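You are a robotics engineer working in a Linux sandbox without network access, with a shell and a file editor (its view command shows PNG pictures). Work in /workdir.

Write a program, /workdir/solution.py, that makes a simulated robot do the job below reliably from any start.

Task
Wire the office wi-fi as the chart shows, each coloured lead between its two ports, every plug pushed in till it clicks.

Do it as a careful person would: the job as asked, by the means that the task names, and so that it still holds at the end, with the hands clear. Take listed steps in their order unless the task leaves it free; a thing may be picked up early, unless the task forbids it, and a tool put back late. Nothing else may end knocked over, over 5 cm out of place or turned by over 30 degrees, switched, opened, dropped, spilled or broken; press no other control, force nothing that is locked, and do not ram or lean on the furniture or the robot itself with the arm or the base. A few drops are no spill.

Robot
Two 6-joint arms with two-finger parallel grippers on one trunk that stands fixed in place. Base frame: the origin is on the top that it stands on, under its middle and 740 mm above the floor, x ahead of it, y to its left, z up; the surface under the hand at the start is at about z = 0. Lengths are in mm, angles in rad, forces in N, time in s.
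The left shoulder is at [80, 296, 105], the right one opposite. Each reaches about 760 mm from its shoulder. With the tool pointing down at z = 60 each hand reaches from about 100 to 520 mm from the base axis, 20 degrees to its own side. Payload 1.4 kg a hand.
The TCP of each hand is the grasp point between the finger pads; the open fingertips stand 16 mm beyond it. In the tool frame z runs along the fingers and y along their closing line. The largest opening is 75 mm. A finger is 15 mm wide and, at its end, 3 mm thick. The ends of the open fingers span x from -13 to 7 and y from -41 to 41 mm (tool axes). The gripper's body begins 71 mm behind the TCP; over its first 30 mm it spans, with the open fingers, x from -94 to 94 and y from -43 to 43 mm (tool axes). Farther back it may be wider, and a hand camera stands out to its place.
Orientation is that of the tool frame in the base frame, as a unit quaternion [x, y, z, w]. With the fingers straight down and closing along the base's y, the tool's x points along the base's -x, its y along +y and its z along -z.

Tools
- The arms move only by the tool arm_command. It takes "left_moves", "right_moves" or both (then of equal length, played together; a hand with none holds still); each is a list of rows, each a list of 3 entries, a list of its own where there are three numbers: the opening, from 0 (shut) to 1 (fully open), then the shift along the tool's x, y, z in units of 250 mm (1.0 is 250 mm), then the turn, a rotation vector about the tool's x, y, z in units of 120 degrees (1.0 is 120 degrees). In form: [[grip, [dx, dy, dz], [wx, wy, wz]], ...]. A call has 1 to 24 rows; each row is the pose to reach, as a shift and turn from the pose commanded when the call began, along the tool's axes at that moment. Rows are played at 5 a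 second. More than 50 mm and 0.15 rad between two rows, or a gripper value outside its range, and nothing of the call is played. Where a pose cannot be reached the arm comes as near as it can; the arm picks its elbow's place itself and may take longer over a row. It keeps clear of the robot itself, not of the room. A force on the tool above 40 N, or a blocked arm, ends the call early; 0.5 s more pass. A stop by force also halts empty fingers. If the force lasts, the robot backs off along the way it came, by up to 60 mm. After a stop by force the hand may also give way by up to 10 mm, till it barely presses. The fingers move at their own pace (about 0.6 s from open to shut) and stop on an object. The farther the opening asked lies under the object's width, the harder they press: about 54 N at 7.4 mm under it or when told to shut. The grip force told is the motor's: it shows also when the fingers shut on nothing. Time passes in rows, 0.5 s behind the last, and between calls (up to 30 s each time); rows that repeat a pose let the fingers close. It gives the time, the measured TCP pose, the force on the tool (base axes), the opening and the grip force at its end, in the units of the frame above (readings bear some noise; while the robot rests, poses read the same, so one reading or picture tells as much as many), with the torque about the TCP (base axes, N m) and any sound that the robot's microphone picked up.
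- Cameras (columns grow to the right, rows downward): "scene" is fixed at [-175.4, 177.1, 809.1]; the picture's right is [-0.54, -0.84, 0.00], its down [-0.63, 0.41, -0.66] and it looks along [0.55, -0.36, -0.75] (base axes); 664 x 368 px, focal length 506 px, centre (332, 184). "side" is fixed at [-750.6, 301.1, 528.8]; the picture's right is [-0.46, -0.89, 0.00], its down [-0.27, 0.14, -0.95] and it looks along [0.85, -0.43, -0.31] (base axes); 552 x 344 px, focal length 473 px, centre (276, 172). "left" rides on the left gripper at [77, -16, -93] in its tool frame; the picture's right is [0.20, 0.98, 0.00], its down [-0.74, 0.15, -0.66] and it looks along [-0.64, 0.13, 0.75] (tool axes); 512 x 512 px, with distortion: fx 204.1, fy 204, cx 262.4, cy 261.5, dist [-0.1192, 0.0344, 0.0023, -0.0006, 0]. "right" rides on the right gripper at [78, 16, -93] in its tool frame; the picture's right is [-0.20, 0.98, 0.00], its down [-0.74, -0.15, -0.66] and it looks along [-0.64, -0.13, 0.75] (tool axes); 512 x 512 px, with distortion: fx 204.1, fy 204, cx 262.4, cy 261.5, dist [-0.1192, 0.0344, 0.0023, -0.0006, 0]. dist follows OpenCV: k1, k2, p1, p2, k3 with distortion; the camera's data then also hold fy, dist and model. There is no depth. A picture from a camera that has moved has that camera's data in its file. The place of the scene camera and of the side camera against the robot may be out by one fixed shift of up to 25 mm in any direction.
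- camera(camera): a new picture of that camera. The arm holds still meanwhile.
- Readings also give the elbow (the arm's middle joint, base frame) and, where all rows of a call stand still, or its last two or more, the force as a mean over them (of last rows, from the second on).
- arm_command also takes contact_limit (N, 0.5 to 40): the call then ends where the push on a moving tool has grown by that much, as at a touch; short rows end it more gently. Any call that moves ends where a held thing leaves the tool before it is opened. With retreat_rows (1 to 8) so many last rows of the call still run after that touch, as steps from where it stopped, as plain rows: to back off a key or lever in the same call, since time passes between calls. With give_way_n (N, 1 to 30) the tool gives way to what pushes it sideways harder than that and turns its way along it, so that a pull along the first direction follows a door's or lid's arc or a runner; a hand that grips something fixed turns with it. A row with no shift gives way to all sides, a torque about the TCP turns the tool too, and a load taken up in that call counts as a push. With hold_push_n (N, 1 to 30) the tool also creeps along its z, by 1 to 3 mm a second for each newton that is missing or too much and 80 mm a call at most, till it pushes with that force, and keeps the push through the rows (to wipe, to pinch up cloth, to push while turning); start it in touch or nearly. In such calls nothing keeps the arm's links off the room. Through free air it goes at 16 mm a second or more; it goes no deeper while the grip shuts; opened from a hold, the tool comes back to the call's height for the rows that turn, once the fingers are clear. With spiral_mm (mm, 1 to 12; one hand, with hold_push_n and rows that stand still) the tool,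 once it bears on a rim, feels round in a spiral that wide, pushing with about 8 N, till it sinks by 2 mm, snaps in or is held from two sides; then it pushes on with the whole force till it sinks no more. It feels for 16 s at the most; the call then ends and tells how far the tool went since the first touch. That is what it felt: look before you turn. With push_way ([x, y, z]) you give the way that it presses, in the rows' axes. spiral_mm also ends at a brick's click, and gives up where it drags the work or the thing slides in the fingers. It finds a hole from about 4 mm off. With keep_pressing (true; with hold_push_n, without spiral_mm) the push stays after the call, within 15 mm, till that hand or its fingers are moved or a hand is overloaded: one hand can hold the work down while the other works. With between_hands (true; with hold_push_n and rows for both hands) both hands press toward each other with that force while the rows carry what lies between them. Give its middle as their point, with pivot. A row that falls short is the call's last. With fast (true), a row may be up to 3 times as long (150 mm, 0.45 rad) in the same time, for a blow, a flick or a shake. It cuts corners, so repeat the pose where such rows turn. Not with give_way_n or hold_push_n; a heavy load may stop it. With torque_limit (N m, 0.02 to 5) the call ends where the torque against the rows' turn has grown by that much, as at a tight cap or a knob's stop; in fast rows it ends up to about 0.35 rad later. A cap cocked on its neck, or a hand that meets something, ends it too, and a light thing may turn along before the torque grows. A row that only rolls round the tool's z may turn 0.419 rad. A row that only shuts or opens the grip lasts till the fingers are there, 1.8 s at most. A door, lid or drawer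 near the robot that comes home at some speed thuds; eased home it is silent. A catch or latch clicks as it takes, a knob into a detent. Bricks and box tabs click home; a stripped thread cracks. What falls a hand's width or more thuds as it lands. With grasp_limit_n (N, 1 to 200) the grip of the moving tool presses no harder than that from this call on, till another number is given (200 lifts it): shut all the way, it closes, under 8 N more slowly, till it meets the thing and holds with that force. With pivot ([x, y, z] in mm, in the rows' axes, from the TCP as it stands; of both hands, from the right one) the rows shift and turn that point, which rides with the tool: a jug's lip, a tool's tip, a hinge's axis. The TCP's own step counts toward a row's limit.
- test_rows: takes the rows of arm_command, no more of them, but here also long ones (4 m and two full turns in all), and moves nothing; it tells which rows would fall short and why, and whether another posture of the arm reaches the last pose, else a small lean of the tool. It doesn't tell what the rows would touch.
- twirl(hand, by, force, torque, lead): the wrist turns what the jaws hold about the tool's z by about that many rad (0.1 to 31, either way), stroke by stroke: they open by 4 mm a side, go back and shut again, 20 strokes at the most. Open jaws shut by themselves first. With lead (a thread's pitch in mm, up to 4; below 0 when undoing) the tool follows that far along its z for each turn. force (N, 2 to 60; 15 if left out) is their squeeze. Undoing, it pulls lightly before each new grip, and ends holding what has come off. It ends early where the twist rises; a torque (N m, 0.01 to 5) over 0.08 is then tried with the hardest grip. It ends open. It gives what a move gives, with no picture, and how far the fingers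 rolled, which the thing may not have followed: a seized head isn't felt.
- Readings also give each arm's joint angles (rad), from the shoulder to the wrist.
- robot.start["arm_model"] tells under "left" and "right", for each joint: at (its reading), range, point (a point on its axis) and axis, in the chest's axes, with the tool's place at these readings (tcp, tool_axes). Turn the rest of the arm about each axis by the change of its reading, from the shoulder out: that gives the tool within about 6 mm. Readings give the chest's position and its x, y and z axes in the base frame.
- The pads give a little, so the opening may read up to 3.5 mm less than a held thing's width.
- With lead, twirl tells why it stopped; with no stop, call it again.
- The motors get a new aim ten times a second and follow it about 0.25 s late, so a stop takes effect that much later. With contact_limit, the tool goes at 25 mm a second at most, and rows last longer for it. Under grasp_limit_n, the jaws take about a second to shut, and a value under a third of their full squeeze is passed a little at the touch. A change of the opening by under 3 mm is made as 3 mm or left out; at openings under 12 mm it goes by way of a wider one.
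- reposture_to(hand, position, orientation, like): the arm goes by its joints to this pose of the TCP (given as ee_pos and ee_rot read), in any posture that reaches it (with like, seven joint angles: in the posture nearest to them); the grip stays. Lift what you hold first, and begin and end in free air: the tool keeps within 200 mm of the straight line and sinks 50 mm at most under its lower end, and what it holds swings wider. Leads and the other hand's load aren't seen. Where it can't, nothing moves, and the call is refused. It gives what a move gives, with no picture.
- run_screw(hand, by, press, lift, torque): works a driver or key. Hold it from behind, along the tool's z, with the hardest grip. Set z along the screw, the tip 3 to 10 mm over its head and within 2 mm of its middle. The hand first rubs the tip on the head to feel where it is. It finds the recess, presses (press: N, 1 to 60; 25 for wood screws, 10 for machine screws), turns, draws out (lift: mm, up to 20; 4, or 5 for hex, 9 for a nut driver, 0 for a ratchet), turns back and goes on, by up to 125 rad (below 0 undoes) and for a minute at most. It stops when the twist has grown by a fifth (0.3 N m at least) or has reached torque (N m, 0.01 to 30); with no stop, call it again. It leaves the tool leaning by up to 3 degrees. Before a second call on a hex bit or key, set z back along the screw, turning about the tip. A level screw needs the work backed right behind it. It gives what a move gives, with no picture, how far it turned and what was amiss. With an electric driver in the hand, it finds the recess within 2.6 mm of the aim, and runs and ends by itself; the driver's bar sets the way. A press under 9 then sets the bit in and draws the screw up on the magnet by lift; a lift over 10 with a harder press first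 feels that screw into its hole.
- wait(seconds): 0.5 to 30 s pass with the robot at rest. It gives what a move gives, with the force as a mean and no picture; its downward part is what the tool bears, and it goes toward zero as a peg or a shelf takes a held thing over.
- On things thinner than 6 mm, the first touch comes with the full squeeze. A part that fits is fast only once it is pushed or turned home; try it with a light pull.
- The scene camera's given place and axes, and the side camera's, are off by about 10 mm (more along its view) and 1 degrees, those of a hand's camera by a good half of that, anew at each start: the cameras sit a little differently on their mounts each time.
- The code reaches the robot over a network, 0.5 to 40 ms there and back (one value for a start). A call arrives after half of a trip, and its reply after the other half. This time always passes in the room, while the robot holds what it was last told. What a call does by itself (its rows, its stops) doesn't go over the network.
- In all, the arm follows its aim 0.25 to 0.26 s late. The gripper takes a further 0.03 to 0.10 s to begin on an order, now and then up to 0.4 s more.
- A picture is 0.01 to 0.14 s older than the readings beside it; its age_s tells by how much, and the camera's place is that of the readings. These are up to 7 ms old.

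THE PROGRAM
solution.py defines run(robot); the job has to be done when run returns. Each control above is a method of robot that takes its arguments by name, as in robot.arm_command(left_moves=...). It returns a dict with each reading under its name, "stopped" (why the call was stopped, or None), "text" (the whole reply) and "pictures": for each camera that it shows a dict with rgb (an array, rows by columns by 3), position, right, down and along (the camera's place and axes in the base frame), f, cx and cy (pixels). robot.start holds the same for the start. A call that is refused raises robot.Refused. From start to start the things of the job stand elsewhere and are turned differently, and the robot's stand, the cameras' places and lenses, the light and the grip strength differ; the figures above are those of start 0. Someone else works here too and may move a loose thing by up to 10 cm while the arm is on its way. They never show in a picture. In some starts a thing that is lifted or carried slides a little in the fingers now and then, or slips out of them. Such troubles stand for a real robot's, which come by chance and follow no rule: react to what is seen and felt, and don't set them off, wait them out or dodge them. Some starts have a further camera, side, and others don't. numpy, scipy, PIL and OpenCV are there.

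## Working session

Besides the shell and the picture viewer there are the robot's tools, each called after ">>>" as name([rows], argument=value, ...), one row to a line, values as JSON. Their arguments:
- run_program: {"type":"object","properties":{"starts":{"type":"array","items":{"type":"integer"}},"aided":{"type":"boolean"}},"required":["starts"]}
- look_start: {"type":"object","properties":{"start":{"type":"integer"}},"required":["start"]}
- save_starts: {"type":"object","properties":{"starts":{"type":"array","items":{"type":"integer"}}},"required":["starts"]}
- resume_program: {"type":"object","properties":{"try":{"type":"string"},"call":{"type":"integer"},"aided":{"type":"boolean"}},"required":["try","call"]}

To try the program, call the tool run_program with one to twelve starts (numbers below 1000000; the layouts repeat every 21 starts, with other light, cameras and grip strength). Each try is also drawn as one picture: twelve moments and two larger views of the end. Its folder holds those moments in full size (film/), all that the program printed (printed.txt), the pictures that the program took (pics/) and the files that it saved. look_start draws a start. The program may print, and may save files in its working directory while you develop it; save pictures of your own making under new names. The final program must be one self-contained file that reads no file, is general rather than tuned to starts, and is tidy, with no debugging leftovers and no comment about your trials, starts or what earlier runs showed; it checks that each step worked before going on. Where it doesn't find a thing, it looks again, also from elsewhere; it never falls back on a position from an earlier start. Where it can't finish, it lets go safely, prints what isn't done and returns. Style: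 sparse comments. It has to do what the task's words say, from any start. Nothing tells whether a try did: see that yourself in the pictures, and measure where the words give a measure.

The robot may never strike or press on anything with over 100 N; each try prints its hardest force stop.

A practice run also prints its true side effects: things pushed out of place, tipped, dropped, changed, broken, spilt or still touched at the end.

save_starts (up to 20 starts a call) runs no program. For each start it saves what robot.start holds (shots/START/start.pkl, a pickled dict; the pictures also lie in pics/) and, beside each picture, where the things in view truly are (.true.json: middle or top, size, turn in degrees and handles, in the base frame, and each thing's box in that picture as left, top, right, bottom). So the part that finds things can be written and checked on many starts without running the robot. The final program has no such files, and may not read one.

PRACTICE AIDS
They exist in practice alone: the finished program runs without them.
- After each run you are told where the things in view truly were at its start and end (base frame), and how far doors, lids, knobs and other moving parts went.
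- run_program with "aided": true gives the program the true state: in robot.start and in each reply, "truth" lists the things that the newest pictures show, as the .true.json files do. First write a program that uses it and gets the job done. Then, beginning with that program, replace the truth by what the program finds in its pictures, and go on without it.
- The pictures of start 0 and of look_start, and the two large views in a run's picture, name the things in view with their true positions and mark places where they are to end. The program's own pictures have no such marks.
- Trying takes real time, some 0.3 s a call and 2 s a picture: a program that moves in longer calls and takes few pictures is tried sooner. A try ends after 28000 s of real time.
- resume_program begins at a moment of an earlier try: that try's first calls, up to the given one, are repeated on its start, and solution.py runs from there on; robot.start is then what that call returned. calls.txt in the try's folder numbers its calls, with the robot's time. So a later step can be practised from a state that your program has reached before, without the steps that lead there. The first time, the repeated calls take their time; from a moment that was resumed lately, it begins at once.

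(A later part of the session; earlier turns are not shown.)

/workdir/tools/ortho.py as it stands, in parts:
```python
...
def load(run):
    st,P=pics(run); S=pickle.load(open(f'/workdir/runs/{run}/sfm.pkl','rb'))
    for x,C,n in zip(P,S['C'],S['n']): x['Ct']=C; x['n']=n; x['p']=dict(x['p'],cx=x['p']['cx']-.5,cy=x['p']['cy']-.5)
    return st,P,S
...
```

View /workdir/runs/047_start343/film.png

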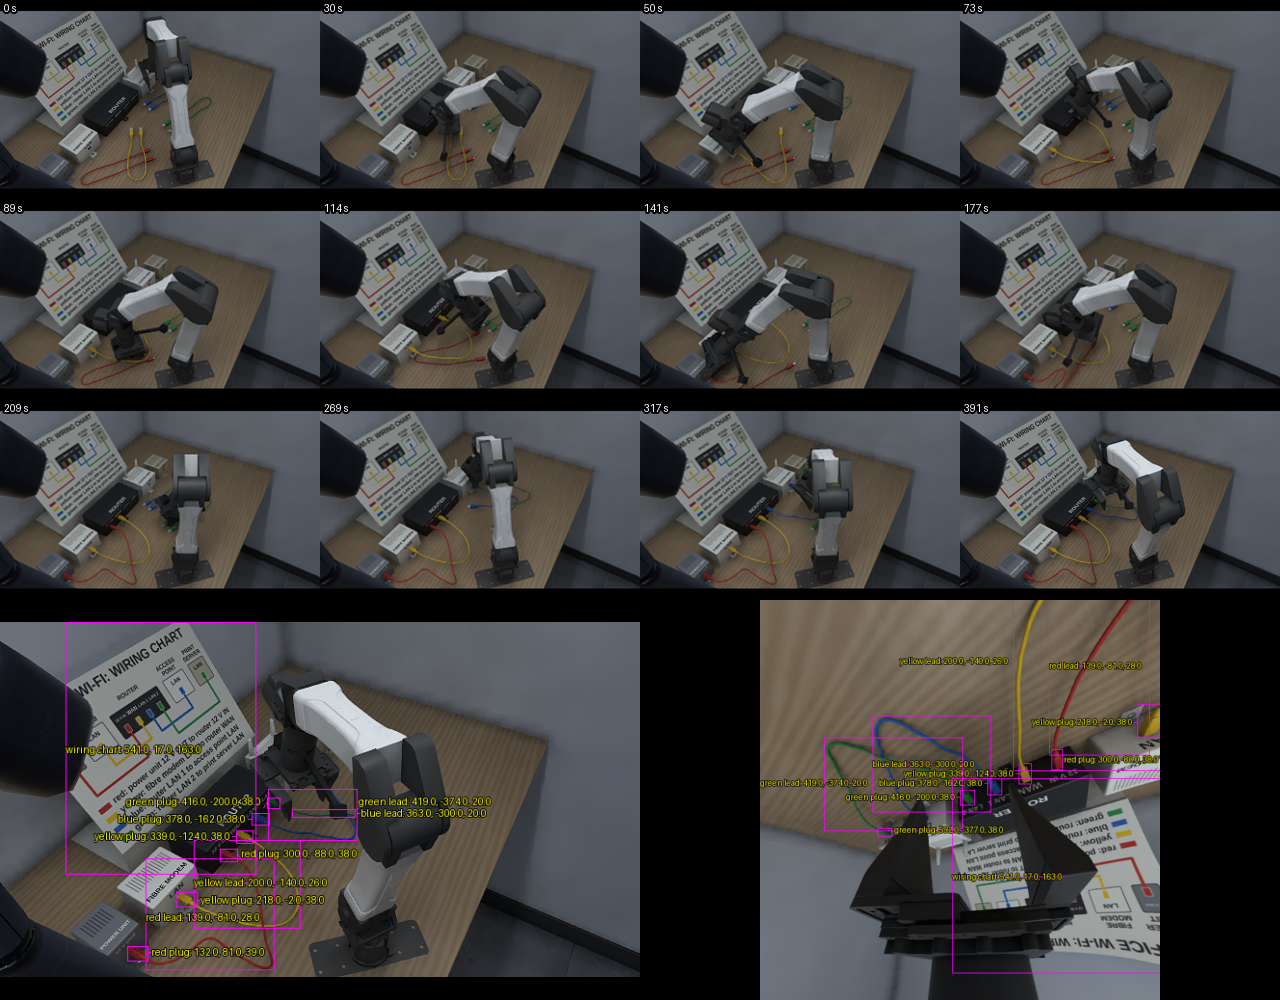

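```bash
cd /workdir && cat > /tmp/cl.py <<'E'
import json,glob,numpy as np,cv2
def proj(j,p):
    v=np.array(p,float)-np.array(j['position'])
    x=v@np.array(j['right']);y=v@np.array(j['down']);z=v@np.array(j['along'])
    if z<20: return None
    x/=z;y/=z;k=j.get('dist',[0]*5);r=x*x+y*y
    if r>2.0: return None
    s=1+k[0]*r+k[1]*r*r
    f=j.get('f',j.get('fx'))
    return f*x*s+j['cx'],f*y*s+j['cy'],z
rows=[]
for s,p in ((343,(300,-88,38)),(344,(300,-88,38)),(336,(131,82,38)),(340,(300,-88,38))):
    fs=sorted(glob.glob(f'runs/047_start{s}/pics/*_right.json'))[-12:]
    c=[]
    for f in fs:
        j=json.load(open(f));q=proj(j,p)
        if q and 30<q[0]<482 and 30<q[1]<330: c.append((q[2],f,q))
    c.sort();t=[]
    for z,f,q in c[:4]:
        im=cv2.imread(f.replace('.json','.png'))
        cr=cv2.getRectSubPix(im,(130,110),(q[0],q[1]))
        cr=np.clip(cr.astype(float)*1.5,0,255).astype(np.uint8)
        cr=cv2.resize(cr,(325,275),interpolation=cv2.INTER_CUBIC)
        cv2.putText(cr,f'{s} {f[-14:-11]}',(4,16),0,.55,(255,255,0),1);t.append(cr)
    while len(t)<4:t.append(np.zeros((275,325,3),np.uint8))
    rows.append(np.hstack(t))
cv2.imwrite('view/close047.png',np.vstack(rows))
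E
python3 /tmp/cl.py; grep -n -i "click" solution.py
```

```text
1031:        self.clicked = self.popped = False
1040:        self.clicked |= 'snap' in sounds or 'click' in sounds
1486:# The pushes that follow one another till the plug clicks: force, and its swing sideways and nose down in degrees.
1503:        self.arm.clicked = False
1543:        """Firm pushes till the plug clicks; they end early if its tip turns out not to be in the socket."""
1545:            if self.arm.clicked or self.depth < (2.4 if k < 2 else 4):
1550:        return self.arm.clicked
1836:        if not self.arm.clicked and insertion.back_out():
1838:        self.leave(insertion, pick, self.arm.clicked)
1846:        """Presses a plug that sits in its port. One that isn't known to be latched has to click, or is plugged in anew."""
```

View /workdir/view/close047.png

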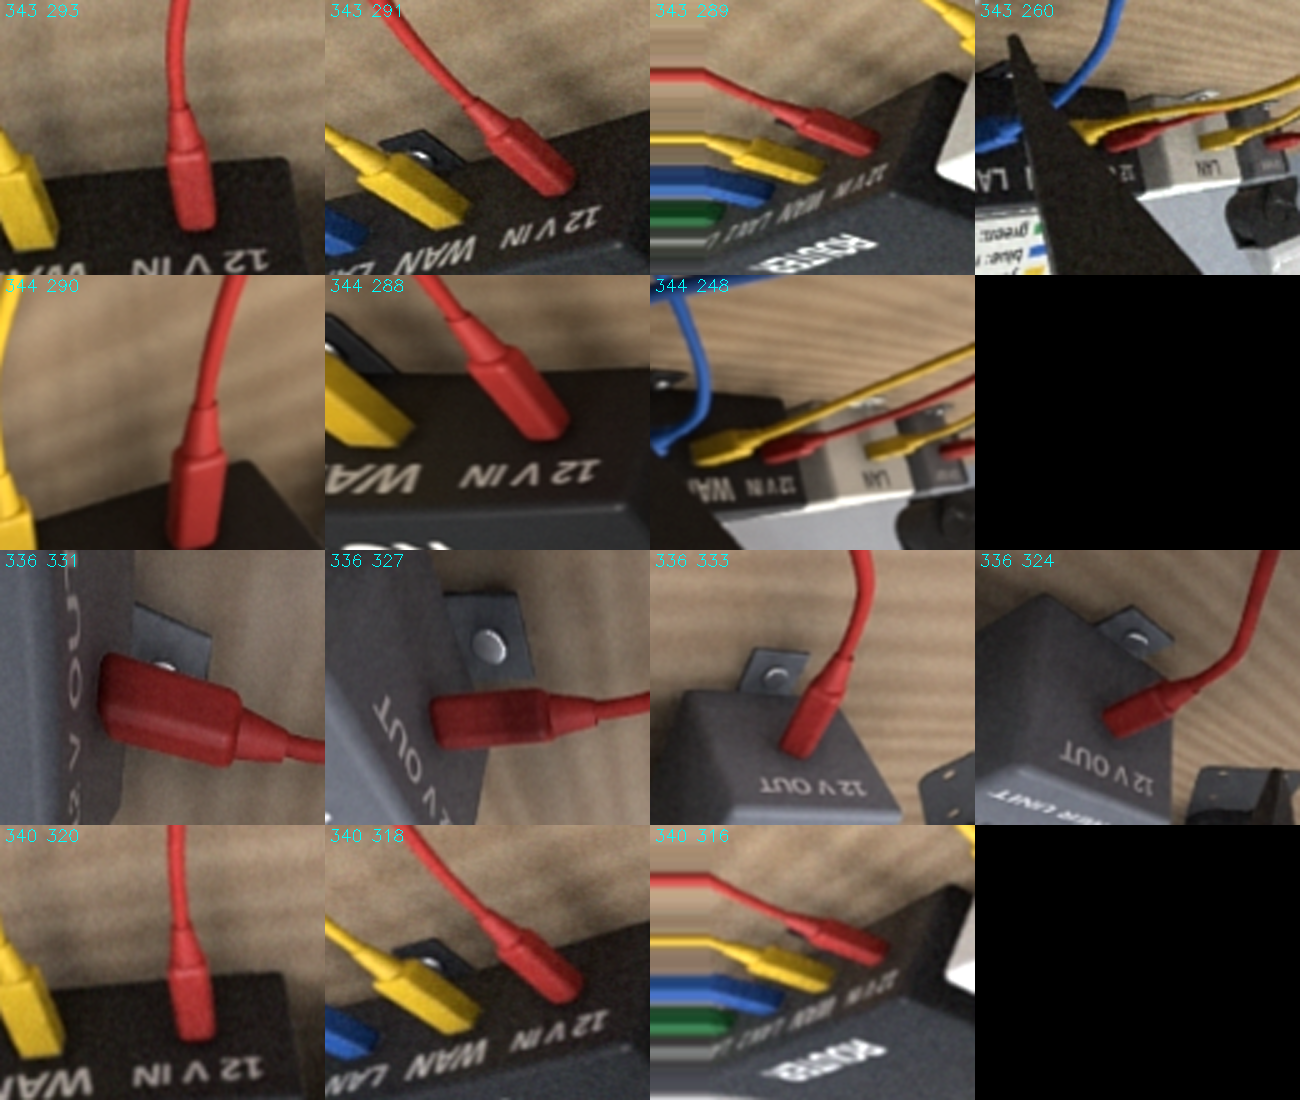

